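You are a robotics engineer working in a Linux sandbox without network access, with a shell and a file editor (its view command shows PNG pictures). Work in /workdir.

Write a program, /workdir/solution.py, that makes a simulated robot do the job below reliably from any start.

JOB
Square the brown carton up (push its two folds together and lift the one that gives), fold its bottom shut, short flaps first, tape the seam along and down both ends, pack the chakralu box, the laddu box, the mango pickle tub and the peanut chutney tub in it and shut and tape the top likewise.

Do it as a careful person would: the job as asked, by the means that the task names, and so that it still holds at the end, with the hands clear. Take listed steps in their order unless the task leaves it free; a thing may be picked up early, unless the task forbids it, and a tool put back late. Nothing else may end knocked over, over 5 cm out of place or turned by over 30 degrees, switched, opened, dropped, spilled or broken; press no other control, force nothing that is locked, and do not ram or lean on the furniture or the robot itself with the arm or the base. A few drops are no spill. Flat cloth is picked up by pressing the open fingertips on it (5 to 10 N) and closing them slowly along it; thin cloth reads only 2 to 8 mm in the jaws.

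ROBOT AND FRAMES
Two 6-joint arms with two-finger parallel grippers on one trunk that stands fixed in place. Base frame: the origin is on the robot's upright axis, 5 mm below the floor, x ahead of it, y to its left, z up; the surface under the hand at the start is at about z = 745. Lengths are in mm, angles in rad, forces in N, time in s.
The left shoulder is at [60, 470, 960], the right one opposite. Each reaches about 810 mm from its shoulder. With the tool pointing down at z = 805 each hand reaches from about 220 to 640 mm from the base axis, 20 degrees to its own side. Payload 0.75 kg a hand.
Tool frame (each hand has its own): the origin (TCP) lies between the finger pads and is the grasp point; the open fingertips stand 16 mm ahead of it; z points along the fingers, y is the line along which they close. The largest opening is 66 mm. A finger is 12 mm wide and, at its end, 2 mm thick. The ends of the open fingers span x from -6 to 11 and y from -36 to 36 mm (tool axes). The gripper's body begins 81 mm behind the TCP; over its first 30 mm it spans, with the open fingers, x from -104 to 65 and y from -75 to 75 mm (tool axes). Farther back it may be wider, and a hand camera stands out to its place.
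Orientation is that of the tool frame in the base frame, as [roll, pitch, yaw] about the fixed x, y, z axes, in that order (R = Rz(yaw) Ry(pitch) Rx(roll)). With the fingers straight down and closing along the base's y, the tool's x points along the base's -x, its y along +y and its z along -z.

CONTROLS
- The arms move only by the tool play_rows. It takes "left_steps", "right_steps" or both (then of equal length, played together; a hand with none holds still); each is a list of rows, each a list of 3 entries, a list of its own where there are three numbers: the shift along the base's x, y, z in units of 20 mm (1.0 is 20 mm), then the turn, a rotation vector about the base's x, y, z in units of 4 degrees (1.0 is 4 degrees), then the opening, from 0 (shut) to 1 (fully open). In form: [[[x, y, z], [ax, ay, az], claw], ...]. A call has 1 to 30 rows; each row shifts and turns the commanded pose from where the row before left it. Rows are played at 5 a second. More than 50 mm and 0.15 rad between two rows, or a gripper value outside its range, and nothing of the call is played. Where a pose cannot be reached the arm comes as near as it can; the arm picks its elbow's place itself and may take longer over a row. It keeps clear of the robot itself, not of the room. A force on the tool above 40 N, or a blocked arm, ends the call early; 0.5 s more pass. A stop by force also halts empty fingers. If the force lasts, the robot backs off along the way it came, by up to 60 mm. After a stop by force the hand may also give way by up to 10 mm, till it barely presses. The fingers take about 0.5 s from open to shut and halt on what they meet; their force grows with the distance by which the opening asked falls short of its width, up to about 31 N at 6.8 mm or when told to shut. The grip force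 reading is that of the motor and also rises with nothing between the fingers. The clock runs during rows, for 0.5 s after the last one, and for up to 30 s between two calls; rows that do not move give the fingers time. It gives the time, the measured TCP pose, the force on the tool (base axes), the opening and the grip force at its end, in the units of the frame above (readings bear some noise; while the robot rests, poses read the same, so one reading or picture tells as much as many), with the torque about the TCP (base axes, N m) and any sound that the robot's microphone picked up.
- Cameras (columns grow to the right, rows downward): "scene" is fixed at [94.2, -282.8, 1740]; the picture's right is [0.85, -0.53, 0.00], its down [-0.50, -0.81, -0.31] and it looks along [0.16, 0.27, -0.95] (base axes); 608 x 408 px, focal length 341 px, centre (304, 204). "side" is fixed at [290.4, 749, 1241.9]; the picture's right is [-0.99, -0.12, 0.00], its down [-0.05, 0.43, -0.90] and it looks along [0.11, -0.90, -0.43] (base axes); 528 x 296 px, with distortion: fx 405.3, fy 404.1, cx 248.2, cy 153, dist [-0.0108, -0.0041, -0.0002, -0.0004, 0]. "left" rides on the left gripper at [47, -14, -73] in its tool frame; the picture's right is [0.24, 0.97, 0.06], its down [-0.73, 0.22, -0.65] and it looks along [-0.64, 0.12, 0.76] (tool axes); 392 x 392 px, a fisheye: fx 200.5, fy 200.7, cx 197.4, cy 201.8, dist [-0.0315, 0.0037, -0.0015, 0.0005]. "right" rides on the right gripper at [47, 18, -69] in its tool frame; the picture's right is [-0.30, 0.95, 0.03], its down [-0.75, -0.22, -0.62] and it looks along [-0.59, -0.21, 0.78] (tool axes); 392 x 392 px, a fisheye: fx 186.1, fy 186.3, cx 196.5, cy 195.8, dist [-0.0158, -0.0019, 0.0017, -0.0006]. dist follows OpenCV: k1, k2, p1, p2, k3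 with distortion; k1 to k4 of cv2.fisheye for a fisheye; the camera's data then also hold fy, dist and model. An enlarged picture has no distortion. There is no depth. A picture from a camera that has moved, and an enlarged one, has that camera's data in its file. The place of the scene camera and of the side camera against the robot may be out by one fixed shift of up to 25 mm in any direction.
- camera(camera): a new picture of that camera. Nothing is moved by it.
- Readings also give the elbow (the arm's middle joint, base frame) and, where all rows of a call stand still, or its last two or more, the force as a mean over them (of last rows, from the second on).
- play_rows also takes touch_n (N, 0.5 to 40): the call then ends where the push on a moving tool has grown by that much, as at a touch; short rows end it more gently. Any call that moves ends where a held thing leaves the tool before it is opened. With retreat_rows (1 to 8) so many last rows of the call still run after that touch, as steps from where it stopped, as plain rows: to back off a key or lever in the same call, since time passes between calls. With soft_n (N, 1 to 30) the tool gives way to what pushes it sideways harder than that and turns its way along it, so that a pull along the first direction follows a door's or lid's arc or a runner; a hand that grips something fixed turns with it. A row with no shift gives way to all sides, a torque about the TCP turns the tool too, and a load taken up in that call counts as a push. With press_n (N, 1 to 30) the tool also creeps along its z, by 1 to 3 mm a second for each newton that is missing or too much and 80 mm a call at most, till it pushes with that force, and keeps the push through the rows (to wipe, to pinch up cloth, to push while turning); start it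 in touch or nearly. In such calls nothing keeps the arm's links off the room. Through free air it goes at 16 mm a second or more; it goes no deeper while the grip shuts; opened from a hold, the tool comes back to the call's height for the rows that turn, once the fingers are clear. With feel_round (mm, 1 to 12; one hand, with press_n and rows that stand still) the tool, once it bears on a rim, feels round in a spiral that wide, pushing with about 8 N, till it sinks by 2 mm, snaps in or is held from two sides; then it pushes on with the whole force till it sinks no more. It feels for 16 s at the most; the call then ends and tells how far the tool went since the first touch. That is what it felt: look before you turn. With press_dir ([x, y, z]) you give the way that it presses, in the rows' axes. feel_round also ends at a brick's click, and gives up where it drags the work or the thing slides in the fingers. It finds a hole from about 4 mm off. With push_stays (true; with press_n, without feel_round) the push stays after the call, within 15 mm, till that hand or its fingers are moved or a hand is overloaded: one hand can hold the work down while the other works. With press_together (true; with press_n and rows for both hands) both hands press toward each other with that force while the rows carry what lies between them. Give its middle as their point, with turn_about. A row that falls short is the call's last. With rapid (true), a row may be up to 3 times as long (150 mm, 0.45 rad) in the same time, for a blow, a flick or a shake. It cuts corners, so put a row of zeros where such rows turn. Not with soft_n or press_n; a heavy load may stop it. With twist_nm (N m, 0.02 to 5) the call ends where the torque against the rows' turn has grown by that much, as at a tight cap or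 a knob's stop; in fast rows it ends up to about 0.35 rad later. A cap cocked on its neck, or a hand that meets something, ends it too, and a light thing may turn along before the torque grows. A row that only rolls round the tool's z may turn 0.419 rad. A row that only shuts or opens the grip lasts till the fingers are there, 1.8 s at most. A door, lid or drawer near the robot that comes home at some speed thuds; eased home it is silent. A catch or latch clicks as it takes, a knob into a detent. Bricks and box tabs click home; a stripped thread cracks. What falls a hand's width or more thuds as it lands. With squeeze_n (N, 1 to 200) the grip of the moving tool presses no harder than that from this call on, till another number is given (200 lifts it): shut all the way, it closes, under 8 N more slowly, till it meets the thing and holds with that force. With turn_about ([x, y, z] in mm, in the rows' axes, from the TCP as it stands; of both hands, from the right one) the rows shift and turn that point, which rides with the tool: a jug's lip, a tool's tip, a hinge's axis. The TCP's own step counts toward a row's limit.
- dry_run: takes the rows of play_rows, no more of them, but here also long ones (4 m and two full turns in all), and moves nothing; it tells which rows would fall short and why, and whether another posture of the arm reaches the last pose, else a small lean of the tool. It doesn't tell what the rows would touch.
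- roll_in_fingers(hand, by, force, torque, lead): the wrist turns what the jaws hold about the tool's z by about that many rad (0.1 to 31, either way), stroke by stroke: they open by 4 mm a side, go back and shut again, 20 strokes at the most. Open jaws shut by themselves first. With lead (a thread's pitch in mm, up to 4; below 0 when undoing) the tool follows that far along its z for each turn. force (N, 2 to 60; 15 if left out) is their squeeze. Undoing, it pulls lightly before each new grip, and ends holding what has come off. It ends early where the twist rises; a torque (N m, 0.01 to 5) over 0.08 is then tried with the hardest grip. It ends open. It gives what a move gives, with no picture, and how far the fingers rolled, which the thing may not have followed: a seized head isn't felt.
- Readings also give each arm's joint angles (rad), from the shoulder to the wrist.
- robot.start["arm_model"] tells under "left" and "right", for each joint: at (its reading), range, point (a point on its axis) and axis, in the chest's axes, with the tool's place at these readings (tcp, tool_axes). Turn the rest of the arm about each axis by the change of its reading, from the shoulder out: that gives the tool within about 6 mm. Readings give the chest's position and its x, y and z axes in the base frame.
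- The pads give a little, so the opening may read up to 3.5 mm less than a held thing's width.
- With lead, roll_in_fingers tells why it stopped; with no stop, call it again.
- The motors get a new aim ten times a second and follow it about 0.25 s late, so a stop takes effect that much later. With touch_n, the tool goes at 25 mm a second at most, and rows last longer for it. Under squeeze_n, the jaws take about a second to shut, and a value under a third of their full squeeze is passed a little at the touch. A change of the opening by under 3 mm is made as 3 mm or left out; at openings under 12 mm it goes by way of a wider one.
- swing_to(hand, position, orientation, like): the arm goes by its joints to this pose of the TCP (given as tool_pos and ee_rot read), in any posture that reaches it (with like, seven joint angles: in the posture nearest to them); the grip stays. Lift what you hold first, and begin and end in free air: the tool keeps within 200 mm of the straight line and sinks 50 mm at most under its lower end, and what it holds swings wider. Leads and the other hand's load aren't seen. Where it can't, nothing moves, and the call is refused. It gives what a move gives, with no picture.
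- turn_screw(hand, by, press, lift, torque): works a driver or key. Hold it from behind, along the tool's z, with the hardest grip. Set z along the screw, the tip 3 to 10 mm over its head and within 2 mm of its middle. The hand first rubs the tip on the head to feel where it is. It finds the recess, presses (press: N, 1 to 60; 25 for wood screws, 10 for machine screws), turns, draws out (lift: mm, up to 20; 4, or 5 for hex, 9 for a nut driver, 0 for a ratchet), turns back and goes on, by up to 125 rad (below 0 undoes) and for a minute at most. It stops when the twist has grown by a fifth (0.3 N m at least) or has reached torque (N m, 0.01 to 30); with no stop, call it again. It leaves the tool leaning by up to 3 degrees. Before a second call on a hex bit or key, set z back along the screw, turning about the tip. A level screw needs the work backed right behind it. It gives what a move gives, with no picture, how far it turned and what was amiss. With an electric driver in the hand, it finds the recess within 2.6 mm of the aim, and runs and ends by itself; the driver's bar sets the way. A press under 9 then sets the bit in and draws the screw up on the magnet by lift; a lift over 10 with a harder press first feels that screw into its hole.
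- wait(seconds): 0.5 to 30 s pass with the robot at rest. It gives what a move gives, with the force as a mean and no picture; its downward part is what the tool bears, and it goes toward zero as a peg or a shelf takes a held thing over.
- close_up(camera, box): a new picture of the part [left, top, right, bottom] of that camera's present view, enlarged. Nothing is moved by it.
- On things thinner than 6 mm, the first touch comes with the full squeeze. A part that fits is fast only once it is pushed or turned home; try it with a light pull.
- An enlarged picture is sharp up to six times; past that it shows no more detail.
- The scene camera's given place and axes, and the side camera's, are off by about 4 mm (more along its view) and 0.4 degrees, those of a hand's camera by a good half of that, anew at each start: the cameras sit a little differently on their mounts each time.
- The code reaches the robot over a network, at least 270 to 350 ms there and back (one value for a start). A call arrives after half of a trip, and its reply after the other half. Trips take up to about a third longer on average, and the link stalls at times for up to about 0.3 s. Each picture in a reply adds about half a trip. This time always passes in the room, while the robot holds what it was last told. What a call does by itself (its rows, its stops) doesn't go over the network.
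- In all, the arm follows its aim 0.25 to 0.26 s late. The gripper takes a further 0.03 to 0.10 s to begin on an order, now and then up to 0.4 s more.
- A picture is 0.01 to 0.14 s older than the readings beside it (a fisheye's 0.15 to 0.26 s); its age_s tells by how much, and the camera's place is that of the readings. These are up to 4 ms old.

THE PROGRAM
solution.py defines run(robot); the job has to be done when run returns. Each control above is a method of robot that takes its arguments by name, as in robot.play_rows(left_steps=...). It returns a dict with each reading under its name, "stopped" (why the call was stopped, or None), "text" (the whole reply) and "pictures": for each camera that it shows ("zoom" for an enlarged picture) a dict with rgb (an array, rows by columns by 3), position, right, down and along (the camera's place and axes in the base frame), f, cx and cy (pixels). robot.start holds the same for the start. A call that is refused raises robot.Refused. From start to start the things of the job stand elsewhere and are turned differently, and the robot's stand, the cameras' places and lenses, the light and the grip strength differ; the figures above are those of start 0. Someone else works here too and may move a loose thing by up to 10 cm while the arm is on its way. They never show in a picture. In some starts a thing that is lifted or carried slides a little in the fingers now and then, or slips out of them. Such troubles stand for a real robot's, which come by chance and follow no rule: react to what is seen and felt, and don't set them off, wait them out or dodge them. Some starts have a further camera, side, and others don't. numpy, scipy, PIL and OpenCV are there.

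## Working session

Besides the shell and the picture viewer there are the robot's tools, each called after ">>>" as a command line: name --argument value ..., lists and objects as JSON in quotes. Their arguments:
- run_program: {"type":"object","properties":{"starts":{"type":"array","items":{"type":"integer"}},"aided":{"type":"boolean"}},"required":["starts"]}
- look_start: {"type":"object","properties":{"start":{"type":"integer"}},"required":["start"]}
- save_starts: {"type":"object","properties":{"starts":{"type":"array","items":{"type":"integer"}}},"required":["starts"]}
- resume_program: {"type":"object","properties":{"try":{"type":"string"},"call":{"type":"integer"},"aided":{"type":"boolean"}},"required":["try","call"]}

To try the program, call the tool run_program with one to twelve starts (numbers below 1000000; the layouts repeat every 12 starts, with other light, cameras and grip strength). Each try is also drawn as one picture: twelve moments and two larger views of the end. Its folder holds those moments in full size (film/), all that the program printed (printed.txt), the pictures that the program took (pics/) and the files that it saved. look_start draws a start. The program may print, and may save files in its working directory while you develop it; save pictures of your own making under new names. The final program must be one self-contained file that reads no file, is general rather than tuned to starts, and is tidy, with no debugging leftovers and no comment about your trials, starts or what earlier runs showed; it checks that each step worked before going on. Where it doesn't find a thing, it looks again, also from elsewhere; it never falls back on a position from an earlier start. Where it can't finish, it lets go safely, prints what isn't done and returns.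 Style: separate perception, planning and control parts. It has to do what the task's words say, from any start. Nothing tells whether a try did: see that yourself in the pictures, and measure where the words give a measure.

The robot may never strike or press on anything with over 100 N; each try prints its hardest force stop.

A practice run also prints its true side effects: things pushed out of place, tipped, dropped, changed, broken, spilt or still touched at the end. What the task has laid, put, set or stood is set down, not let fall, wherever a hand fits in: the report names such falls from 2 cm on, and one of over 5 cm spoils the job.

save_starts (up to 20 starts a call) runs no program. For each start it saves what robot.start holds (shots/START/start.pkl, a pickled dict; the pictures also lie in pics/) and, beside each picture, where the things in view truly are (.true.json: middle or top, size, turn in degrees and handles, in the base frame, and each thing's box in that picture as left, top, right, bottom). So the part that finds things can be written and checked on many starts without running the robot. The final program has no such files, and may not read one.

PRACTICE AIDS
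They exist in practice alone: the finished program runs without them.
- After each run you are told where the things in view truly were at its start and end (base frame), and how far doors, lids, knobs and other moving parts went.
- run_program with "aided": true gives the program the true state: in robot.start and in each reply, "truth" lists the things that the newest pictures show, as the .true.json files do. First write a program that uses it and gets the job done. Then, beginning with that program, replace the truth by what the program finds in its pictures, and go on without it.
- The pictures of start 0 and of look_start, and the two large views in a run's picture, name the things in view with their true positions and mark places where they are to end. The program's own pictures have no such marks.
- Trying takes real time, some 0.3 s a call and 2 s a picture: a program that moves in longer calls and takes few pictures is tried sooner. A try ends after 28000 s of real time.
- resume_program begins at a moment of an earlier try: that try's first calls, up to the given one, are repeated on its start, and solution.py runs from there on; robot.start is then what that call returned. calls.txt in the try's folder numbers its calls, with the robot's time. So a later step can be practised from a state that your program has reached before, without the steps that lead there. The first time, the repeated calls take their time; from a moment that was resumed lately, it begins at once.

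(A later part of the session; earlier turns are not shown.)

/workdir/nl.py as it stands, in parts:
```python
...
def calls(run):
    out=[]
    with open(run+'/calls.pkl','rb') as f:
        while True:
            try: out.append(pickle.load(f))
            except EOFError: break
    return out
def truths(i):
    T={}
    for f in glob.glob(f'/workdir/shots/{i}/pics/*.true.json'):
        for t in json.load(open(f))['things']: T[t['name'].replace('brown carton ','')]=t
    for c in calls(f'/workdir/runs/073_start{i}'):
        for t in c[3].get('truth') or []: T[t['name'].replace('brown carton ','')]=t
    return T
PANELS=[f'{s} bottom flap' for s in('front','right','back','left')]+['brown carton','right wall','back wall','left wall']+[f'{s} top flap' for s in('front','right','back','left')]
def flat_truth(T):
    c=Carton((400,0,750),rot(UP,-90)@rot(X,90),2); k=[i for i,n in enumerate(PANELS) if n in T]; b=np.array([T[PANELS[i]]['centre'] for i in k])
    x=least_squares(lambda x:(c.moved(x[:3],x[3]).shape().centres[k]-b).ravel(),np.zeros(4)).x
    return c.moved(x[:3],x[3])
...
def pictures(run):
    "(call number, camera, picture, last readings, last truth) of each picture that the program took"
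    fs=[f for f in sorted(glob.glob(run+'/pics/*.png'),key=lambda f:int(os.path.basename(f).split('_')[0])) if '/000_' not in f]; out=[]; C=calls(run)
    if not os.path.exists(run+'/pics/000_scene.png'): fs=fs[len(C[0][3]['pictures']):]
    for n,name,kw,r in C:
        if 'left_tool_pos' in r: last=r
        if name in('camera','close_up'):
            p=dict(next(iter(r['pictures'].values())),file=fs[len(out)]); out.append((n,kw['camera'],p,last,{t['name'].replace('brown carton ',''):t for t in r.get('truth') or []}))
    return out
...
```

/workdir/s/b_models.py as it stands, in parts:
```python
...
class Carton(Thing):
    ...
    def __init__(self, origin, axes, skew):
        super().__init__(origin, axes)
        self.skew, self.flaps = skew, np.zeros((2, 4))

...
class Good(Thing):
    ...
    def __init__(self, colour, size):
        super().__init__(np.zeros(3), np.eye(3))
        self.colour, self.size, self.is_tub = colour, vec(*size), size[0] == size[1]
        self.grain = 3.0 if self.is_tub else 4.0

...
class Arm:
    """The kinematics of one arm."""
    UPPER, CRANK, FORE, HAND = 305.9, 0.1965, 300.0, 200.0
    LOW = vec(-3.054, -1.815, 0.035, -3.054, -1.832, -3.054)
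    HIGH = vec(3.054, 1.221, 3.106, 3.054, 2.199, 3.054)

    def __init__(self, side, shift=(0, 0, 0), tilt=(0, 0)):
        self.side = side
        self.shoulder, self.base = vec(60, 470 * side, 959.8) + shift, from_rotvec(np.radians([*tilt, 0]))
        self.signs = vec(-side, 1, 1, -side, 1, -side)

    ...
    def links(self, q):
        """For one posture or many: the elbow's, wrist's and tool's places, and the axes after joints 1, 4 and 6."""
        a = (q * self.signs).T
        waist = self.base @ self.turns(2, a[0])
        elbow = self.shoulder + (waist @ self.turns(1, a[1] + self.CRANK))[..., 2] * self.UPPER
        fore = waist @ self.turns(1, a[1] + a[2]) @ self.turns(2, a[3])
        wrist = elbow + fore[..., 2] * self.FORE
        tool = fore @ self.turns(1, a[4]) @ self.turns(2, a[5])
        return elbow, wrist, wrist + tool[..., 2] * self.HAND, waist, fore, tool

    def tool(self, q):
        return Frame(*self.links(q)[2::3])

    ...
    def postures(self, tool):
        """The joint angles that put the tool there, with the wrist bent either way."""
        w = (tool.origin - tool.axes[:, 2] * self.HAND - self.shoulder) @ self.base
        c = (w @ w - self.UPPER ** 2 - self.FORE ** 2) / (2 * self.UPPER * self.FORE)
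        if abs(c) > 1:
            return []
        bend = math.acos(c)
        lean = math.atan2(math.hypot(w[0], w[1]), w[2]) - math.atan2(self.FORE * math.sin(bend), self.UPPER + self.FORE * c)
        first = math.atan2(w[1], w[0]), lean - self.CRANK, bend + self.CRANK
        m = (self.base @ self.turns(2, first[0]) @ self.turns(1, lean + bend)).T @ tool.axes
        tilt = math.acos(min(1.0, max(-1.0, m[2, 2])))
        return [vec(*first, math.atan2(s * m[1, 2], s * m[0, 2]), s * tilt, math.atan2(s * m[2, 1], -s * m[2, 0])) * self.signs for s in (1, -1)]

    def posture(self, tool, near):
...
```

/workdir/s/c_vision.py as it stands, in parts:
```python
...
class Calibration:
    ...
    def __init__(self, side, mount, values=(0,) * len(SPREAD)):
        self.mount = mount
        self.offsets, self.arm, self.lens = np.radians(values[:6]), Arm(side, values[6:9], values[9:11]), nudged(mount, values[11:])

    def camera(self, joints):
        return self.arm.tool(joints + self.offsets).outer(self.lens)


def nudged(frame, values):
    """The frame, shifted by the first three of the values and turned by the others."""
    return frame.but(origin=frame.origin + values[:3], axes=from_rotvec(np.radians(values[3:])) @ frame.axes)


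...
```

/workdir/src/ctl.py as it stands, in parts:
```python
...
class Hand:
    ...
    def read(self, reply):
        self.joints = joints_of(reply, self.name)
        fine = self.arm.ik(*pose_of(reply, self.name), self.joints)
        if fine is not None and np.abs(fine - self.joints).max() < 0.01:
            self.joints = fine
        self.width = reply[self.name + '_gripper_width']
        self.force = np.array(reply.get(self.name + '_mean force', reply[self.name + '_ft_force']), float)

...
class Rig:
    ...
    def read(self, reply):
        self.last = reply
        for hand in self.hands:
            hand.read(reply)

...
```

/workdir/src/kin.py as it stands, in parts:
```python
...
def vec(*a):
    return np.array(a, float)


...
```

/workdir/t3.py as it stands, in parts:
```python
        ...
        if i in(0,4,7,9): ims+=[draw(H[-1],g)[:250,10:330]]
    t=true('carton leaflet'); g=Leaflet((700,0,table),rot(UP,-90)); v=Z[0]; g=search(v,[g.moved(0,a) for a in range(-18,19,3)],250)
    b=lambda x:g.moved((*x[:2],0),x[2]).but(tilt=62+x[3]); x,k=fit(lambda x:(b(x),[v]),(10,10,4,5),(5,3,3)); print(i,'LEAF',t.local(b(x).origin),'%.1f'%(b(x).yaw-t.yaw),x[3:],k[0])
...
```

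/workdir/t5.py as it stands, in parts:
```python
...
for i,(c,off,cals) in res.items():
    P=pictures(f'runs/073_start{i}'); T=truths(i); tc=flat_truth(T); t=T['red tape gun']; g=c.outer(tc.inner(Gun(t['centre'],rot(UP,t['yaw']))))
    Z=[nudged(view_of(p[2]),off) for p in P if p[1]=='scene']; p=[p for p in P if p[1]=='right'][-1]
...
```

View /workdir/v/m.png

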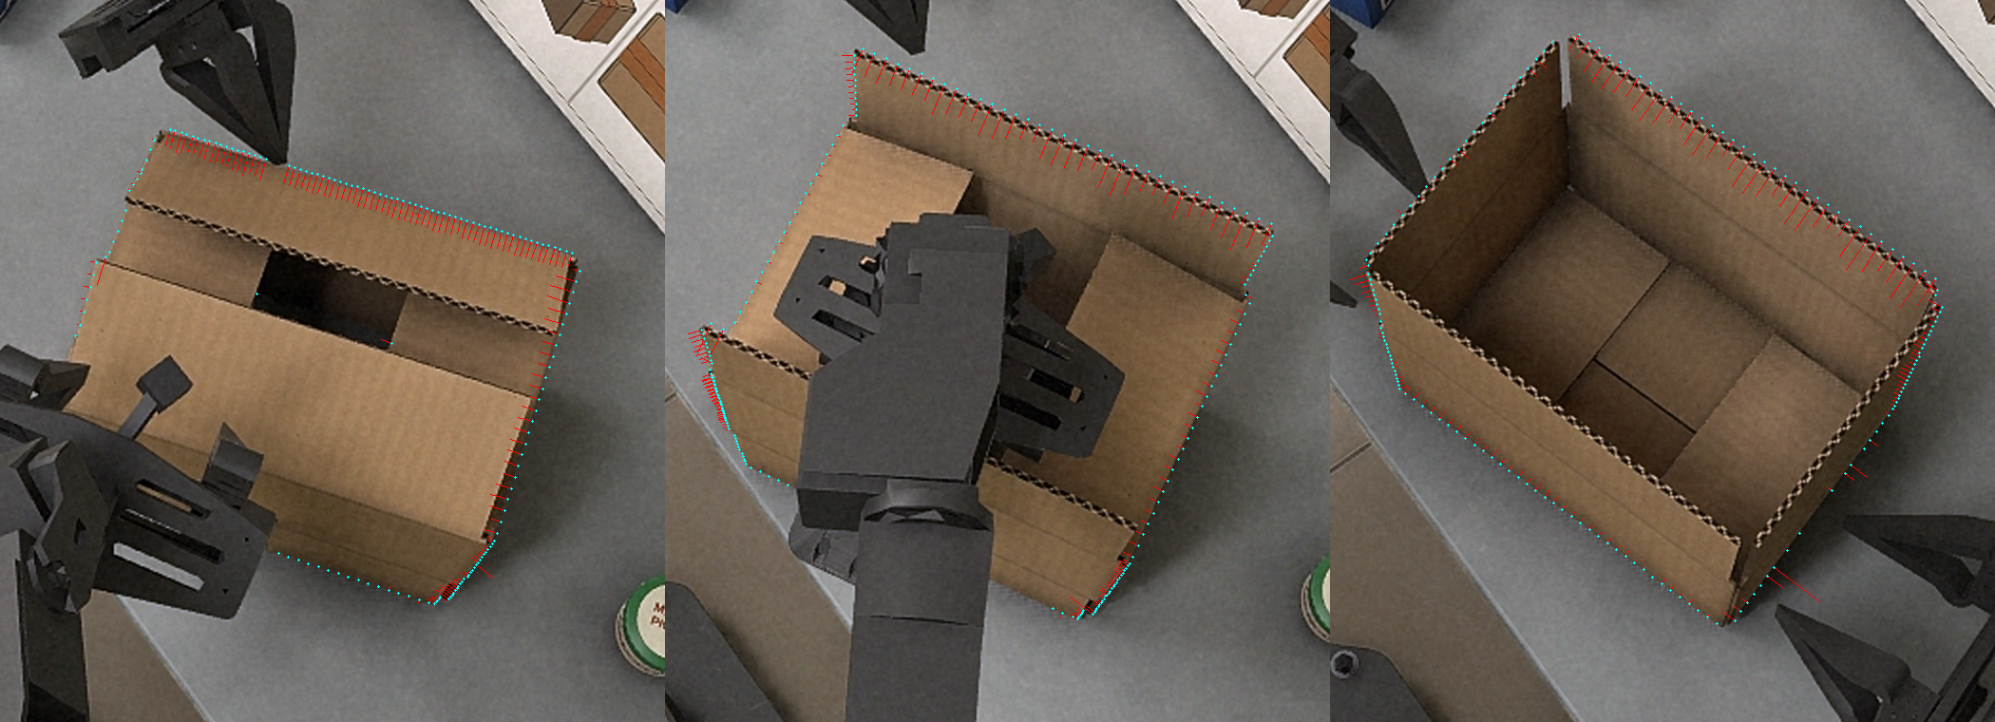

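```bash
cd /workdir && ls runs/060_start11 old old/*; for r in 060 062; do f=$(ls runs/${r}_start11/*.py 2>/dev/null | head -1); echo $f; [ -n "$f" ] && awk '/def tape/,/def pack/' $f | head -60; done; grep -v choose runs/060_start11/log.txt | cut -c1-200 | head -30
```

```text
old:
src1
src2

old/src1:
cam.py
ctl.py
dev.py
e1.py
e_gun.py
e_long.py
e_out.py
e_shift.py
e_short.py
e_sq.py
e_t1.py
e_tape1.py
e_tape2.py
eg.py
kin.py
model.py
plan.py
rig0.py

old/src2:
cam.py
ctl.py
dev.py
e1.py
e_chain.py
e_gun.py
e_long.py
e_out.py
e_shift.py
e_short.py
e_sq.py
e_t1.py
e_tape1.py
e_tape2.py
eg.py
job.py
kin.py
model.py
plan.py
rig0.py
things.py
truth.py

runs/060_start11:
calls.pkl
calls.txt
film
film.png
log.txt
pics
printed.txt
solution.py
state_half.pkl
runs/060_start11/solution.py
    def tape(self):
        rig, top, L, R = self.rig, self.carton.upright(), self.left, self.right
        W, H = END + 12, LONG_HINGE + CARD / 2 + 12
        ready = [(W + 30, 8, 125, 0, 0)]
        first = [(W, 8, 125, 0, 0)] + [(W, z, 125, 5, -1) for z in (8, 20, 32, 44)] + [(W - 2, 60, 118, 2, -1), (110, 70, 100, 0, 0), (104, H + 3, 84, 0, 0)]
        first += [(u, H, 82, 0.7, 5) for u in (102, 85, 65, 45)]
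        second = [(u, H, 80, 0.7, 5) for u in (20, -10, -40, -70, -95)] + [(-115, H, 80, 0.7, 4), (-W - 10, 56, 78, 0, 1), (-W - 6, 46, 60, 0, 0), (-W - 2, 44, 40, 0, 0)]
        second += [(-W, z, 38, -5, 1) for z in (42, 30, 18, 4)] + [(-W - 10, 4, 38, 0, 0), (-W - 25, 15, 48, 0, 0), (-W - 25, 130, 70, 0, 0)]
        seat = Frame(-Gun.GRIP @ Gun.HELD, Gun.HELD.T)

        def poses(track):
            out, q = [], vec(0.5, 0, 2, 0, -0.8, 0)
            for u, z, pitch, fu, fz in track:
                roller, force = top.point((u, 0, z)), top.axes @ vec(fu, 0, fz)
                axes = top.axes @ rot((0, 1, 0), pitch) @ rot(X, 90) @ seat.axes.T
                p = roller - axes @ seat.point(Gun.ROLLER)
                q = R.solve(p, axes @ rot(UP, -3.5e-3 * np.cross(roller - p, force) @ axes[:, 2]), q)
                out.append((*R.place(R.against(q, roller, force)), 0.0))
            return out

        def hold(z, grip, sign):
            return top.tool((-75, 0, z), (0.85, -0.3, -0.43), (0.33 * sign, 0.94 * sign, 0), grip)

        def pin(z, sign):
            return top.tool((-35, 52, z), (0.3, -0.68, -0.67), (0.91 * sign, 0.4 * sign, 0))

        def go(track):
            for t, pose in zip(track, poses(track)):
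                if not rig.move({R: pose}, speed=20, turn=12): raise Failed('stop')
                gshow(self, np.round(t[:3]))

        rig.begin(R, lambda: poses(ready + first + second), {(): 0})
        sign, = rig.begin(L, lambda s: [hold(115, 0.8, s), hold(50, 0.5, s), hold(80, 0.5, s), pin(75, s), pin(50, s)], options((1, -1)))
        rig.trace({L: [hold(80, 0.8, sign), hold(60, 0.6, sign), hold(8, 0.5, sign)]}, speed=30); show(rig, '', L)
        top = self.look().upright()
        tool = Frame(*R.pose)
        gun = self.eyes.held_gun(Gun(tool.point(seat.origin), tool.axes @ seat.axes))
        seat = Frame(tool.local(gun.origin), tool.axes.T @ gun.axes)
        rig.robot.camera(camera='right'); rig.robot.camera(camera='left')
        go(ready + first)
        rig.move({L: hold(90, 0.5, sign)}, speed=30)
        if self.look().flaps[0].min() < 80: return
        rig.move({L: pin(85, sign)}); rig.move({L: pin(12, sign)}, speed=30); show(rig, '', L)
        log('gaps', [round(self.room.clearance(R, q, ('carton',))[0]) for q in self.room.follow(R, poses(first[-1:] + second), R.aim)])
        self.look(); mark(self, 'half')
        go(second)
        rig.move({L: pin(100, sign)}); self.eyes.carton(self.carton, 'side'); self.look()


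import pickle as _pickle, sys as _sys, time as _time, traceback as _tb
np.set_printoptions(precision=1, suppress=True, linewidth=200)
_LOG = open('log.txt', 'w')
def log(*a):
    print(*a, file=_LOG); _LOG.flush()
class Spy:
    """development wrapper: records every call and reply"""
    def __init__(self, robot, n=0):
        self._r = robot; self.start = robot.start; self.Refused = robot.Refused; self.n = n
        self.f = open('calls.pkl', 'wb'); self.T = {}; self.seen(robot.start); self.dump('start', {}, robot.start)
    def seen(self, r):
runs/062_start11/solution.py
    def tape(self):
        rig, top, L, R = self.rig, self.carton.upright(), self.left, self.right
        W, H = END + 12, LONG_HINGE + CARD / 2 + 12
        ready = [(W + 30, 8, 125, 0, 0)]
        first = [(W, 8, 125, 0, 0)] + [(W, z, 125, 5, -1) for z in (8, 20, 32, 44)] + [(W - 2, 60, 118, 2, -1), (110, 70, 100, 0, 0), (104, H + 3, 84, 0, 0)]
        first += [(u, H, 82, 0.7, 5) for u in (102, 85, 65, 45)]
        second = [(u, H, 80, 0.7, 5) for u in (20, -10, -40, -70, -95)] + [(-115, H, 80, 0.7, 4), (-W - 10, 56, 78, 0, 1), (-W - 8, 48, 55, 0, 0), (-W - 2, 44, 30, 0, 0)]
        second += [(-W, z, 28, -5, 1) for z in (44, 30, 18, 4)] + [(-W - 5, 6, 30, 0, 0), (-W - 20, 30, 45, 0, 0), (-W - 20, 140, 70, 0, 0)]
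        seat = Frame(-Gun.GRIP @ Gun.HELD, Gun.HELD.T)

        def poses(track):
            out, q = [], vec(0.5, 0, 2, 0, -0.8, 0)
            for u, z, pitch, fu, fz in track:
                roller, force = top.point((u, 0, z)), top.axes @ vec(fu, 0, fz)
                axes = top.axes @ rot((0, 1, 0), pitch) @ rot(X, 90) @ seat.axes.T
                p = roller - axes @ seat.point(Gun.ROLLER)
                q = R.solve(p, axes @ rot(UP, -3.5e-3 * np.cross(roller - p, force) @ axes[:, 2]), q)
                out.append((*R.place(R.against(q, roller, force)), 0.0))
            return out

        def hold(z, grip, sign):
            return top.tool((-75, 0, z), (0.85, -0.3, -0.43), (0.33 * sign, 0.94 * sign, 0), grip)

        def pin(z, sign):
            return top.tool((-45, 52, z), (0.3, -0.68, -0.67), (0.91 * sign, 0.4 * sign, 0))

        def go(track):
            for t, pose in zip(track, poses(track)):
                if not rig.move({R: pose}, speed=20, turn=12): raise Failed('stop')
                gshow(self, np.round(t[:3]))

        rig.begin(R, lambda: poses(ready + first + second), {(): 0})
        sign, = rig.begin(L, lambda s: [hold(115, 0.8, s), hold(50, 0.5, s), hold(80, 0.5, s), pin(75, s), pin(50, s)], options((1, -1)))
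        rig.trace({L: [hold(80, 0.8, sign), hold(60, 0.6, sign), hold(8, 0.5, sign)]}, speed=30); show(rig, '', L)
        top = self.look().upright()
        tool = Frame(*R.pose)
        gun = self.eyes.held_gun(Gun(tool.point(seat.origin), tool.axes @ seat.axes))
        seat = Frame(tool.local(gun.origin), tool.axes.T @ gun.axes)
        go(ready + first)
        rig.move({L: hold(90, 0.5, sign)}, speed=30)
        if self.look().flaps[0].min() < 80: return
        rig.move({L: pin(85, sign)}); rig.move({L: pin(12, sign)}, speed=30); show(rig, '', L)
        log('gaps', [round(self.room.clearance(R, q, ('carton',))[0]) for q in self.room.follow(R, poses(first[-1:] + second), R.aim)])
        self.look(); mark(self, 'half')
        go(second)
        rig.move({L: pin(100, sign)}); self.eyes.carton(self.carton, 'side'); self.look()


import pickle as _pickle, sys as _sys, time as _time, traceback as _tb
np.set_printoptions(precision=1, suppress=True, linewidth=200)
_LOG = open('log.txt', 'w')
def log(*a):
    print(*a, file=_LOG); _LOG.flush()
class Spy:
    """development wrapper: records every call and reply"""
    def __init__(self, robot, n=0):
        self._r = robot; self.start = robot.start; self.Refused = robot.Refused; self.n = n
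        self.f = open('calls.pkl', 'wb'); self.T = {}; self.seen(robot.start); self.dump('start', {}, robot.start)
    def seen(self, r):
        self.fresh = set()
#104  l [371.7  12.  927.2] err [ 2.6 -9.9 46.4] [-5.2 -1.6 -0.6] F [-3.1  4.6 28.6] w 32.9
#105 carton [413.8 -59.8 868.1] az -59.4 up [0.0, -0.0, 1.0] skew 90 [[90, 90, 90, 90], [1, 0, 1, 0]] n 10
109 [156.   8. 125.] roller [158.4  -0.6  10.5] inhand [ 4.6 -0.3 -0.6] [-2.  -7.7  0. ] M -0.13 21.8 c [  0.4 -76.6] 0.4 
110 [126.   8. 125.] roller [125.9   1.   12. ] inhand [ 4.  -0.4 -0.9] [-1.3 -8.3  0.6] M -0.17 21.8 c [  0.4 -76.6] 0.4 
111 [126.   8. 125.] roller [125.2   2.2  11.9] inhand [ 5.5 -0.6 -0.6] [-0.5 -8.2 -3.9] M -0.88 22.2 c [  0.4 -76.6] 0.4 rip
112 [126.  20. 125.] roller [125.9   3.8  20.8] inhand [ 5.8 -0.9 -0.2] [ 0.4 -8.7 -4.7] M -0.76 22.6 c [  0.4 -76.6] 0.4 rip
113 [126.  32. 125.] roller [125.    4.3  33.8] inhand [ 5.3 -0.4  0.1] [ 0.4 -8.8 -4.7] M -0.82 22.6 c [  0.4 -76.6] 0.4 rip
114 [126.  44. 125.] roller [125.    4.3  45.8] inhand [ 5.  -0.7  0.2] [ 0.5 -8.9 -4.7] M -0.77 22.6 c [  0.4 -76.6] 0.4 
115 [124.  60. 118.] roller [112.5  17.   71.3] inhand [ 6.  -0.8  0.5] [  2.2 -11.9  -0.7] M -0.15 21.8 c [  0.4 -76.6] 0.4 rip
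116 [110  70 100] roller [113.1  14.7  70.7] inhand [5.9 0.7 0.3] [  0.9 -12.1  -1.1] M 0.01 21.8 c [  0.4 -76.6] 0.4 
117 [104.  67.  84.] roller [103.9  15.   70.8] inhand [6.  0.8 1.3] [  0.1 -11.7  -0.9] M 0.09 21.8 c [  0.4 -76.6] 0.4 
118 [102.  64.  82.] roller [102.5  14.7  64.7] inhand [6.2 1.2 1.6] [  1.2 -12.   -0.8] M -0.04 21.8 c [  0.4 -76.6] 0.4 
119 [85. 64. 82.] roller [86.1 12.7 64.5] inhand [6.1 1.  1.5] [  0.8 -11.4  -0.7] M -0.16 21.8 c [  0.4 -76.6] 0.4 rip
120 [65. 64. 82.] roller [67.6 13.2 64.3] inhand [6.3 1.1 1.6] [  1.4 -11.2  -0.9] M -0.18 21.8 c [  0.4 -76.6] 0.4 rip
121 [45. 64. 82.] roller [45.3 12.4 64.5] inhand [6.  1.4 1.4] [  0.7 -11.2  -0.4] M -0.17 21.8 c [  0.4 -76.6] 0.4 rip
#123 carton [413.6 -60.2 868.1] az -59.4 up [0.0, -0.0, 1.0] skew 90 [[90, 90, 90, 90], [2, 0, 1, 0]] n 10
#125  l [450.2   0.1 932. ] err [ 1.6 -7.7 43. ] [-3.9 -1.3  0.4] F [ 18.2 -12.9  28. ] w 0.0
gaps [36, 36, 36, 36, 36, 36, 36, 36, 36, 36, 36, 37, 37, 38, 40, 40, 41, 42, 42, 43, 44, 45, 33, 24, 16, 11, 7, 4, 4, 5, 17, 34, 44, 43, 43, 43, 42, 42, 42, 42, 41]
#126 carton [413.7 -60.1 868.1] az -59.3 up [0.0, 0.0, 1.0] skew 90 [[90, 90, 90, 90], [2, 0, 1, 0]] n 10
== mark half call 126
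127 [20. 64. 80.] roller [19.7  8.9 64.6] inhand [5.7 0.9 1.5] [  0.5 -10.2  -0.9] M -0.11 21.8 c [ -0.1 -76.4] 0.3 rip
128 [-10.  64.  80.] roller [-11.8   2.4  64.6] inhand [5.  1.4 1.5] [ 0.2 -8.5 -0.8] M -0.16 21.8 c [ -0.1 -76.4] 0.3 rip
129 [-40.  64.  80.] roller [-40.4   3.   64.5] inhand [5.4 2.2 1.2] [-1.1 -8.8 -1.1] M -0.19 21.8 c [ -0.1 -76.4] 0.3 rip, rip
130 [-70.  64.  80.] roller [-69.6   2.9  64.5] inhand [5.2 2.2 1.2] [-1.3 -8.6 -0.7] M -0.17 21.8 c [ -0.1 -76.4] 0.3 rip
131 [-95.  64.  80.] roller [-93.4   4.1  64.3] inhand [5.5 2.  1.7] [-0.4 -8.6 -1.3] M -0.19 21.8 c [ -0.1 -76.4] 0.3 rip, rip
132 [-115.   64.   80.] roller [-126.6    0.5   48.5] inhand [5.6 1.2 2.2] [ 1.4 -8.6  0.1] M 0.18 21.8 c [ -0.1 -76.4] 0.3 
133 [-136.   56.   78.] roller [-140.2    3.8   56.1] inhand [5.7 2.1 1.7] [ 0.2 -8.3  0. ] M 0.10 21.8 c [ -0.1 -76.4] 0.3 
134 [-132.   46.   60.] roller [-135.5    4.4   49.7] inhand [5.6 2.  1.2] [-1.1 -8.3 -0.3] M 0.24 21.8 c [ -0.1 -76.4] 0.3 
135 [-128.   44.   40.] roller [-131.9    4.    47. ] inhand [5.8 3.1 1.7] [-0.5 -8.  -0.3] M 0.38 21.8 c [ -0.1 -76.4] 0.3 
136 [-126.   42.   38.] roller [-126.7    5.1   35.9] inhand [5.8 3.4 0.9] [-0.6 -8.1  3.6] M 0.95 22.6 c [ -0.1 -76.4] 0.3 
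```

```bash
cd /workdir && grep -v choose runs/062_start11/log.txt | cut -c1-200 | grep -A16 "mark armed"; grep -v choose runs/072_start11/log.txt | cut -c1-200 | grep -A60 "mark ready"
```

```text
== mark armed call 101
#110  l [354.6  -0.7 932.7] err [  2.4 -10.5  47.4] [-5.4 -2.3 -0.3] F [-2.5  1.4 27.4] w 32.9
#111 carton [404.3 -60.7 868.1] az -50.2 up [0.0, 0.0, 1.0] skew 90 [[90, 90, 90, 90], [1, 0, 1, 0]] n 10
113 [156.   8. 125.] roller [159.1  -4.    9.4] inhand [ 3.8 -1.1 -0.9] [-1.4 -3.3  0.4] M -0.12 21.8 c [ -0.  -77.1] 0.2 
114 [126.   8. 125.] roller [128.7  -2.4  10.9] inhand [ 3.1 -0.7 -0.1] [-1.2 -3.5  0.7] M -0.15 21.8 c [ -0.  -77.1] 0.2 
115 [126.   8. 125.] roller [126.9   0.2  12.4] inhand [ 3.8 -0.7 -0.6] [-1.2 -4.  -3.3] M -0.84 21.8 c [ -0.  -77.1] 0.2 rip
116 [126.  20. 125.] roller [126.7  -2.1  20.9] inhand [ 3.9 -0.3 -0.7] [-2.1 -3.7 -3.7] M -0.81 22.2 c [ -0.  -77.1] 0.2 
117 [126.  32. 125.] roller [125.7   1.4  32.9] inhand [ 4.  -1.4 -0.1] [-1.1 -4.3 -3.6] M -0.75 22.2 c [ -0.  -77.1] 0.2 
118 [126.  44. 125.] roller [125.7   1.4  44.9] inhand [ 4.4 -1.3 -0.4] [-1.2 -4.1 -3.8] M -0.67 22.2 c [ -0.  -77.1] 0.2 
119 [124.  60. 118.] roller [117.2   0.2  69.3] inhand [ 4.8 -0.8 -0.2] [-1.7 -3.6 -0.8] M 0.02 21.8 c [ -0.  -77.1] 0.2 
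120 [110  70 100] roller [115.8  -1.2  70.9] inhand [5.  0.2 1.2] [-1.6 -3.4 -0.7] M -0.04 21.8 c [ -0.  -77.1] 0.2 
121 [104.  67.  84.] roller [105.7   1.2  71.5] inhand [4.5 0.5 1.4] [-1.2 -3.7  0.1] M 0.10 21.8 c [ -0.  -77.1] 0.2 
122 [102.  64.  82.] roller [103.9  -2.2  64.3] inhand [4.3 1.  1.3] [-0.9 -3.3 -0.1] M -0.08 21.8 c [ -0.  -77.1] 0.2 rip
123 [85. 64. 82.] roller [91.5 -2.5 64.9] inhand [3.6 1.3 1. ] [-3.4 -3.8 -0.2] M -0.29 21.8 c [ -0.  -77.1] 0.2 
124 [65. 64. 82.] roller [70.4 -2.7 64. ] inhand [4.7 0.5 1.3] [-1.  -3.5 -0.5] M -0.18 21.8 c [ -0.  -77.1] 0.2 rip, rip
125 [45. 64. 82.] roller [48.7 -1.6 64.2] inhand [4.5 1.2 1. ] [-1.9 -3.6  0. ] M -0.14 21.8 c [ -0.  -77.1] 0.2 rip
#127 carton [404.3 -60.4 868.1] az -50.2 up [0.0, -0.0, 1.0] skew 90 [[90, 90, 90, 90], [1, 0, 1, 0]] n 10
== mark ready call 401
403 [156.  10. 143.] roller [154.9   0.9   8.9] inhand [ 4.6 -1.9 -6. ] [ 2.3 -5.6 -0.4] M -0.22 20.7 c [ 0.  76.9] -0.0 
404 [126.  10. 143.] roller [125.8  -2.4   8.7] inhand [ 4.7 -1.6 -5.4] [ 1.5 -4.6 -0.5] M -0.27 20.7 c [ 0.  76.9] -0.0 
405 [126.  10. 143.] roller [125.3  -3.3   2.4] inhand [ 5.6 -1.3 -5.8] [ 0.7 -5.5 -3.1] M -0.95 20.7 c [-0.6 76.1] -0.0 rip
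406 [126.  13. 145.] roller [125.4  -2.6   7.7] inhand [ 6.  -2.1 -6.7] [-0.1 -5.  -4.6] M -1.07 21.1 c [-0.6 76.1] -0.0 
407 [126.  24. 154.] roller [125.6  -3.5  17.6] inhand [ 5.  -1.8 -6.2] [ 0.2 -5.1 -4.4] M -0.92 21.1 c [-0.6 76.1] -0.0 rip
408 [126.  35. 162.] roller [124.7  -2.2  27.4] inhand [ 5.3 -2.5 -6.4] [ 0.5 -5.4 -4.1] M -0.90 21.1 c [-0.6 76.1] -0.0 
409 [126.  47. 165.] roller [124.6  -1.3  38.6] inhand [ 5.1 -2.3 -6.8] [ 0.4 -5.6 -4.6] M -0.69 21.1 c [-0.6 76.1] -0.0 rip
410 [126.  47. 165.] roller [125.4  -3.1  31.2] inhand [ 5.4 -2.7 -7.2] [-0.1 -5.1 -4.8] M -0.29 21.1 c [-0.6 76.1] -0.0 
#412 carton [415.8 -59.  794.2] az -52.1 up [-0.0, -0.0, 1.0] skew 90 [[53, 87, 52, 87], [90, 90, 90, 90]] n 12
#415  l [374.6   1.3 859.3] err [  9.1 -11.5  35.9] [-4.2 -2.1  0.6] F [-4.7  5.  23.5] w 34.0
#416 carton [415.8 -59.  794.2] az -52.1 up [0.0, 0.0, 1.0] skew 90 [[90, 90, 90, 90], [90, 90, 90, 90]] n 12
417 [129.  60. 140.] roller [133.7  -2.7  47.4] inhand [ 5.1 -1.9 -6. ] [-0.  -5.  -4.4] M -0.12 21.1 c [-0.  76.4] 0.1 
419 [114  72 105] roller [109.3   3.9  72.3] inhand [ 6.1  0.2 -4.1] [ 4.2 -6.  -0.4] M -0.05 20.0 c [-0.8 77. ] 0.1 
420 [104.  67.  84.] roller [97.4  1.1 66. ] inhand [ 6.3  0.6 -3.9] [ 2.2 -5.5 -0.5] M 0.10 20.0 c [-0.8 77. ] 0.1 
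421 [102.  64.  82.] roller [95.6  0.8 63.9] inhand [ 6.2  0.9 -3.9] [ 1.6 -5.5 -0.4] M -0.02 20.0 c [-0.8 77. ] 0.1 rip
422 [85. 64. 82.] roller [83.9  0.5 64.4] inhand [ 5.7  0.5 -4. ] [ 1.1 -5.6 -0.6] M -0.28 20.0 c [-0.8 77. ] 0.1 rip
423 [65. 64. 82.] roller [59.2  1.3 63.9] inhand [ 6.3  1.1 -3.8] [ 1.5 -5.7 -0.1] M -0.14 20.0 c [-0.8 77. ] 0.1 rip
424 [45. 64. 82.] roller [38.7  2.3 63.9] inhand [ 6.4  0.9 -3.1] [ 4.  -5.4 -0.4] M -0.13 20.0 c [-0.8 77. ] 0.1 rip
#426 carton [415.5 -58.7 794.2] az -52.0 up [0.0, -0.0, 1.0] skew 90 [[90, 90, 90, 90], [90, 90, 90, 90]] n 12
#428  l [443.1   3.  862.8] err [  9.2 -14.4  44. ] [-4.6 -2.5  1.2] F [ 0.9 -0.7 24.8] w 0.0
gaps [53, 53, 53, 48, 40, 34, 28, 23, 22, 20, 19, 19, 18, 17, 19, 21, 23, 26, 31, 37, 37, 38, 38, 39, 41, 35, 33, 21, 9, 17, 25, 44, 44, 44, 42, 41, 42, 45, 46, 47, 50, 53, 53]
#429 carton [415.5 -58.7 794.2] az -52.0 up [0.0, 0.0, 1.0] skew 90 [[90, 90, 90, 90], [90, 90, 90, 90]] n 12
== mark half call 429
430 [20. 64. 80.] roller [15.2  1.9 63.7] inhand [ 6.3  1.3 -3.3] [ 2.2 -5.5 -0.8] M -0.15 20.0 c [-0.4 77.1] 0.0 rip, rip
431 [-10.  64.  80.] roller [-14.6   1.1  63.7] inhand [ 6.1  1.3 -3.7] [ 2.3 -5.5 -0.6] M -0.19 20.0 c [-0.4 77.1] 0.0 rip
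432 [-40.  64.  80.] roller [-46.    1.5  63.7] inhand [ 6.3  1.9 -3.3] [ 2.3 -5.6 -0.6] M -0.20 20.0 c [-0.4 77.1] 0.0 rip
433 [-70.  64.  80.] roller [-75.9   0.7  63.7] inhand [ 6.2  1.8 -3.5] [ 2.2 -5.7 -0.6] M -0.22 20.0 c [-0.4 77.1] 0.0 rip
434 [-95.  64.  80.] roller [-100.9    1.2   63.7] inhand [ 6.4  1.6 -3.2] [ 2.3 -5.7 -0.5] M -0.27 20.0 c [-0.4 77.1] 0.0 rip
435 [-115.   64.   80.] roller [-125.5   -7.7   47.2] inhand [ 5.5  1.5 -3.1] [ 2.2 -5.6 -0.7] M 0.29 20.0 c [-0.4 77.1] 0.0 
436 [-136.   56.   78.] roller [-145.4   -3.8   52.3] inhand [ 6.  2. -3.] [ 1.8 -5.1  0.2] M 0.13 20.0 c [-0.4 77.1] 0.0 
437 [-134.   48.   55.] roller [-143.8   -1.2   46.1] inhand [ 6.   2.4 -3.4] [ 1.  -5.4 -0.3] M 0.24 20.0 c [-0.4 77.1] 0.0 
438 [-128.   44.   30.] roller [-137.2   -0.8   38.7] inhand [ 4.8  2.6 -3.4] [ 1.6 -5.5  0.1] M 0.39 20.0 c [-0.4 77.1] 0.0 
439 [-126.   50.   28.] roller [-125.9   -3.6   38.1] inhand [ 4.9  3.3 -3.6] [ 1.5 -5.   0.4] M 0.93 20.0 c [-0.4 77.1] 0.0 rip
440 [-126.   38.   28.] roller [-126.9   -2.3   23.9] inhand [ 4.9  3.3 -3.1] [ 1.6 -5.3  1.1] M 0.88 20.0 c [-0.4 77.1] 0.0 rip
441 [-126.   26.   28.] roller [-125.9   -3.6   13.1] inhand [ 5.3  2.8 -3.3] [ 1.7 -5.   0.9] M 0.92 20.0 c [-0.4 77.1] 0.0 
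442 [-126.   14.   28.] roller [-125.8   -2.3    1.9] inhand [ 4.7  2.9 -3.5] [ 1.6 -5.3  0.7] M 0.88 20.0 c [-0.4 77.1] 0.0 rip
443 [-131.   12.   30.] roller [-144.    -0.9    4.2] inhand [ 4.2  2.7 -3.6] [ 2.2 -5.1  1.6] M 0.38 20.0 c [-0.4 77.1] 0.0 
444 [-146.   30.   45.] roller [-157.7   -1.    24.4] inhand [ 5.4  2.5 -3.3] [ 2.1 -5.2  0.8] M 0.32 20.0 c [-0.4 77.1] 0.0 
#446 play_rows heard: snap
446 [-146.  140.   70.] roller [-159.3   -1.9  136.6] inhand [ 6.   2.9 -2.5] [ 1.4 -5.3  0.7] M 0.18 20.0 c [-0.4 77.1] 0.0 snap
#448 carton [415.5 -58.8 794.2] az -52.0 up [0.0, 0.0, 1.0] skew 90 [[90, 90, 90, 90], [90, 90, 90, 90]] n 12
#449 carton [415.5 -58.8 794.2] az -52.0 up [0.0, 0.0, 1.0] skew 90 [[90, 90, 90, 90], [90, 90, 90, 90]] n 12
== mark taped call 449
   gun [478.0, -461.0, 771.0] -30.0 0
#458 carton [415.5 -58.8 794.2] az -52.0 up [0.0, 0.0, 1.0] skew 90 [[90, 90, 90, 90], [90, 90, 90, 90]] n 12
#469 carton [415.5 -58.5 794.2] az -52.1 up [0.0, -0.0, 1.0] skew 90 [[90, 90, 90, 90], [90, 90, 90, 90]] n 5
== mark done call 469
```

```bash
cd /workdir && python3 - <<'E'
from nl import *
N=['brown carton','red tape gun',*GOODS,'carton leaflet']
for i in range(12):
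    T={}
    for f in glob.glob(f'/workdir/shots/{i}/pics/*.true.json'):
        for t in json.load(open(f))['things']: T[t['name'].replace('brown carton ','')]=t
    c=flat_truth(truths(i)); T=truths(i)|T
    print(i,c.origin[:2].round(),round(c.yaw),*[(T[n]['centre'][:2],T[n]['yaw'])[:1 if 'tub' in n else 2] for n in N[1:] if n in T])
    for n,name,kw,r in calls(f'runs/073_start{i}'):
        if 'left_tool_pos' in r: last=r
        for t in r.get('truth') or []:
            k=t['name']
            if k in N and np.linalg.norm(np.array(t['centre'])-T[k]['centre'])>3: print('     moved',n,last['t'],k,T[k]['centre'],T[k]['yaw'],t['centre'],t['yaw'],last['left_tool_pos'],last['right_tool_pos']); T[k]=t
print({k for i in range(12) for k in truths(i)}-set(PANELS))
E
```

```text
0 [358. -87.] -93 ([429.0, -516.0], -39.0) ([543.0, 200.0], 178.0) ([318.0, 220.0], -150.0) ([238.0, -368.0],) ([361.0, -332.0],) ([812.0, 0.0], -97.0)
1 [396.  -6.] -104 ([590.0, 280.0], -1.0) ([387.0, 285.0], 2.0) ([445.0, -371.0],) ([375.0, -293.0],) ([773.0, -5.0], -91.0)
2 [448. -14.] -82 ([419.0, -451.0], 74.0) ([386.0, 256.0], -31.0) ([482.0, 213.0], 0.0) ([313.0, -324.0],) ([239.0, -401.0],) ([766.0, -100.0], -97.0)
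3 [ 376. -158.] -111 ([537.0, -444.0], 44.0) ([324.0, 263.0], -19.0) ([302.0, -395.0], -170.0) ([227.0, -347.0],) ([530.0, 184.0],) ([722.0, -110.0], -89.0)
4 [411. -18.] -73 ([542.0, -364.0], -30.0) ([255.0, 243.0], 15.0) ([404.0, 298.0], -2.0) ([225.0, -286.0],) ([243.0, -365.0],) ([726.0, 27.0], -88.0)
5 [479.   9.] -81 ([428.0, 282.0], -16.0) ([561.0, 305.0], 19.0) ([372.0, -268.0],) ([465.0, -295.0],) ([787.0, 36.0], -79.0)
6 [423.  -1.] -113 ([550.0, -310.0], 48.0) ([493.0, 277.0], -174.0) ([307.0, 266.0], -167.0) ([349.0, -254.0],) ([306.0, -375.0],) ([744.0, 56.0], -94.0)
7 [347.   6.] -84 ([405.0, -450.0], 35.0) ([352.0, 273.0], 14.0) ([308.0, -376.0], 166.0) ([484.0, 275.0],) ([468.0, -323.0],) ([745.0, -44.0], -84.0)
8 [403. -35.] -87 ([411.0, 295.0], -8.0) ([504.0, 370.0], -25.0) ([329.0, -281.0],) ([447.0, -258.0],)
9 [339. -17.] -89 ([560.0, -366.0], -45.0) ([312.0, 256.0], 34.0) ([430.0, 250.0], 27.0) ([353.0, -395.0],) ([242.0, -296.0],) ([732.0, -4.0], -89.0)
10 [442. -78.] -82 ([413.0, 253.0], 13.0) ([531.0, 275.0], 45.0) ([351.0, -387.0],) ([430.0, -307.0],)
11 [460. -23.] -79 ([482.0, -432.0], -3.0) ([569.0, 262.0], -157.0) ([435.0, 315.0], -155.0) ([531.0, -264.0],) ([350.0, -313.0],) ([776.0, 136.0], -88.0)
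{'red tape gun', 'laddu box', 'inside', 'chakralu box', 'peanut chutney tub', 'carton leaflet', 'mango pickle tub'}
```

```bash
cd /workdir && python3 - <<'E'
import re
s=open('s/b_models.py').read()
s=s.replace('''    def __init__(self, side, shift=(0, 0, 0), tilt=(0, 0)):
        self.side = side
''','''    def __init__(self, side, offsets=(0,) * 6, shift=(0, 0, 0), tilt=(0, 0)):
        self.side, self.offsets = side, np.radians(offsets)
''')
s=s.replace('"""The kinematics of one arm."""','"""The kinematics of one arm, whose joints and base may stand a little off what is read."""')
s=s.replace("a = (q * self.signs).T","a = ((q + self.offsets) * self.signs).T")
s=s.replace('''        return [vec(*first, math.atan2(s * m[1, 2], s * m[0, 2]), s * tilt, math.atan2(s * m[2, 1], -s * m[2, 0])) * self.signs for s in (1, -1)]
''','''        wrists = [(math.atan2(s * m[1, 2], s * m[0, 2]), s * tilt, math.atan2(s * m[2, 1], -s * m[2, 0])) for s in (1, -1)]
        return [vec(*first, *wrist) * self.signs - self.offsets for wrist in wrists]
''')
open('s/b_models.py','w').write(s)
s=open('s/c_vision.py').read()
s=s.replace('''        self.mount = mount
        self.offsets, self.arm, self.lens = np.radians(values[:6]), Arm(side, values[6:9], values[9:11]), nudged(mount, values[11:])
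''','''        self.mount, self.lens = mount, nudged(mount, values[11:])
        self.arm = Arm(side, values[:6], values[6:9], values[9:11])
''').replace("self.arm.tool(joints + self.offsets)","self.arm.tool(joints)")
open('s/c_vision.py','w').write(s)
E
cat t2.py t3.py | cut -c1-240; python3 - <<'E'
import sys; sys.path.insert(0,'/workdir')
from nl import *
C=calls('/workdir/runs/072_start11')
for n,name,kw,r in C:
    if n in(430,): print({k:v for k,v in r.items() if k not in('truth','pictures','text')}, list(r['pictures']))
for run in ('063','036','071','069'):
  for n,name,kw,r in calls(f'/workdir/runs/{run}_start11'):
    if r.get('stopped'): print(run,n,name,r['stopped'])
C=calls('/workdir/runs/073_start0'); print([ (k) for k in C[-3][3]], C[-3][1], [c[3]['t'] for c in C if 't' in c[3]][-1], len(C))
E
```

```text
from nl import *
res={}
for i in (0,2,3,4,6,7,9,11):
    run=f'runs/073_start{i}'; T=truths(i); P=pictures(run); st=calls(run)[0][3]; tc=flat_truth(T); t0=time.time()
    sc=view_of([p for p in P if p[1]=='scene'][-1][2])
    g=Carton((430,-50,0),rot(UP,-90)@rot(X,90),2).rested(745); c=search(sc,[g.moved(0,a) for a in range(-45,46,3)],200)
    shots={}; extra={}
    for h,s in(('left',1),('right',-1)):
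        A=Arm(s); v0=View(dict(st['pictures'][h],rgb=np.zeros((2,2,3)))); cal=Calibration(s,A.tool(readq(st,h)).inner(Frame(v0.origin,v0.axes))); L=[]
        for p in [p for p in P if p[1]==h]:
            v=view_of(p[2],h); q=readq(p[3],h); v.balls=A.balls(q,66)[0]; L.append((q,v))
        shots[cal]=L[:int(sys.argv[1])] if len(sys.argv)>1 else L[:14]; extra[cal]=L[14:]
    (c,off,vals),counts=calibrate(c,sc,shots)
    print(i,'%.0fs'%(time.time()-t0),'carton err',c.origin-tc.origin,'%.2f'%(c.yaw-tc.yaw),'scene',off,'fit %.2f min %.2f'%(counts[:,0].sum()/counts[:,1].sum(),(counts[:,0]/counts[:,1]).min()))
    for v in vals: len(sys.argv)>1 or print('    ',np.degrees(v.offsets),v.arm.shoulder,v.lens.origin-v.mount.origin,np.degrees(rotvec(v.lens.axes@v.mount.axes.T)))
    res[i]=(c,off,vals)
pickle.dump(res,open('/tmp/cal%s.pkl'%''.join(sys.argv[1:]),'wb'))
from nl import *
res=pickle.load(open('/tmp/cal.pkl','rb')); ims=[]
for i,(c,off,cals) in res.items():
    P=pictures(f'runs/073_start{i}'); T=truths(i); tc=flat_truth(T); table=c.solid().lowest()
    true=lambda n: c.outer(tc.inner(Frame(T[n]['centre'],rot(UP,T[n]['yaw']))))
    Z=[nudged(view_of(p[2]),off) for p in P if p[1]=='scene']; H=[]
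    for h,cal in zip(('left','right'),cals):
        for p in [p for p in P if p[1]==h][14:]:
            v=view_of(p[2],h); q=readq(p[3],h); v.balls=cal.arm.balls(q,66)[0]; H.append(seen_from(v,cal.camera(q)))
    def vary(g,x): return g.moved((x[0],x[1],0),x[2]).but(size=g.size*(1+x[3])).rested(table)
    line=[]
    for (n,g),v in zip(GOODS.items(),Z[2:]):
        t=true(n); g=g.moved(t.origin+(20,30,0)).rested(table); g=search(v,[g.moved(0,a) for a in ([0] if g.is_tub else range(0,180,8))],100)
        x,k=fit(lambda x:(vary(g,x),[v]),(5,5,5*(not g.is_tub),0.06),(6,3,3)); g=vary(g,x)
        hv=min(H,key=lambda v:np.linalg.norm(v.origin-t.origin)); x,k2=fit(lambda x:(vary(g,x),[hv]),(5,5,5*(not g.is_tub),0.001),(8,4,3))
        print(i,n[:4],(g.origin-t.origin)[:2],'%.0f'%(0 if g.is_tub else wrap(g.yaw-t.yaw,180)),'size',g.size-T[n]['size'],k[0],'hand',x[:3],k2[0])
        if i in(2,): ims+=[draw(hv,vary(g,x))[:200,60:330]]
    if 'red tape gun' in T:
        t=true('red tape gun'); g=Gun(t.origin+(20,20,0),np.eye(3)).rested(table); v=Z[6] if len(Z)>8 else Z[1]
        g=search(v,[g.moved(0,a) for a in range(0,360,5)],100); x,k=fit(lambda x:(g.moved((*x[:2],0),x[2]),[v]),(5,5,5),(6,3,3)); g=g.moved((*x[:2],0),x[2])
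        x,k2=fit(lambda x:(g.moved((*x[:2],0),x[2]),[H[-1]]),(5,5,5),(8,4,3)); print(i,'GUN',t.local(g.origin),'%.1f'%wrap(g.yaw-t.yaw),k[0],'hand',np.r_[x[:2],0]@g.axes,'%.1f'%x[2],k2[0])
        if i in(0,4,7,9): ims+=[draw(H[-1],g)[:250,10:330]]
    t=true('carton leaflet'); g=Leaflet((700,0,table),rot(UP,-90)); v=Z[0]; g=search(v,[g.moved(0,a) for a in range(-18,19,3)],250)
    b=lambda x:g.moved((*x[:2],0),x[2]).but(tilt=62+x[3]); x,k=fit(lambda x:(b(x),[v]),(10,10,4,5),(5,3,3)); print(i,'LEAF',t.local(b(x).origin),'%.1f'%(b(x).yaw-t.yaw),x[3:],k[0])
sheet(ims,4,1.3)
{'stopped': None, 't': 1147.2, 'left_tool_pos': [452.0, 2.4, 862.4], 'left_ee_rot': [3.072, 0.887, 1.103], 'left_ft_force': [0.3, 0.1, 24.9], 'left_moment': [0.02, 0.19, -0.26], 'left_gripper_width': 0.0, 'left_grasp_force': 19.1, 'left_joint angles': [0.625, 0.913, 0.0, 1.025, -2.178, -1.157, 1.365], 'left_elbow': [281.9, 310.2, 1095.9], 'right_tool_pos': [437.4, -55.9, 1058.8], 'right_ee_rot': [-1.515, 1.372, -0.78], 'right_ft_force': [-3.0, -7.2, 7.7], 'right_moment': [0.19, -0.44, -0.01], 'right_gripper_width': 20.0, 'right_grasp_force': 32.4, 'right_joint angles': [0.885, 0.222, 0.0, 2.005, 0.237, -0.681, -0.387], 'right_elbow': [138.9, -374.1, 1239.9], "right joints allow a turn about the tool's z of": [3.316, -2.618], 'chest position': [-0.3, 0.2, 960.0], 'chest axes': [[1.0, 0.0, 0.0004], [0.0, 1.0, 0.0], [-0.0004, 0.0, 1.0]], 'heard': 'rip, rip'} []
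063 178 play_rows stopped in row 12 (right hand): the force on the tool passed its limit at 40 N (the readings are from after the stop); the commanded pose is now the measured one
063 179 play_rows stopped in row 15 (right hand): the force on the tool passed its limit at 40 N (the readings are from after the stop); the commanded pose is now the measured one
036 155 play_rows stopped in row 4 (right hand): the force on the tool passed its limit at 40 N (the readings are from after the stop); the commanded pose is now the measured one
036 157 play_rows stopped in row 6 (right hand): the force on the tool passed its limit at 40 N (the readings are from after the stop); the commanded pose is now the measured one
071 430 play_rows stopped in row 25 (right hand): the held thing left the tool; the commanded pose is now the measured one
['stopped', 'text', 'taken', 'truth', 'pictures'] camera 262.4 130
```

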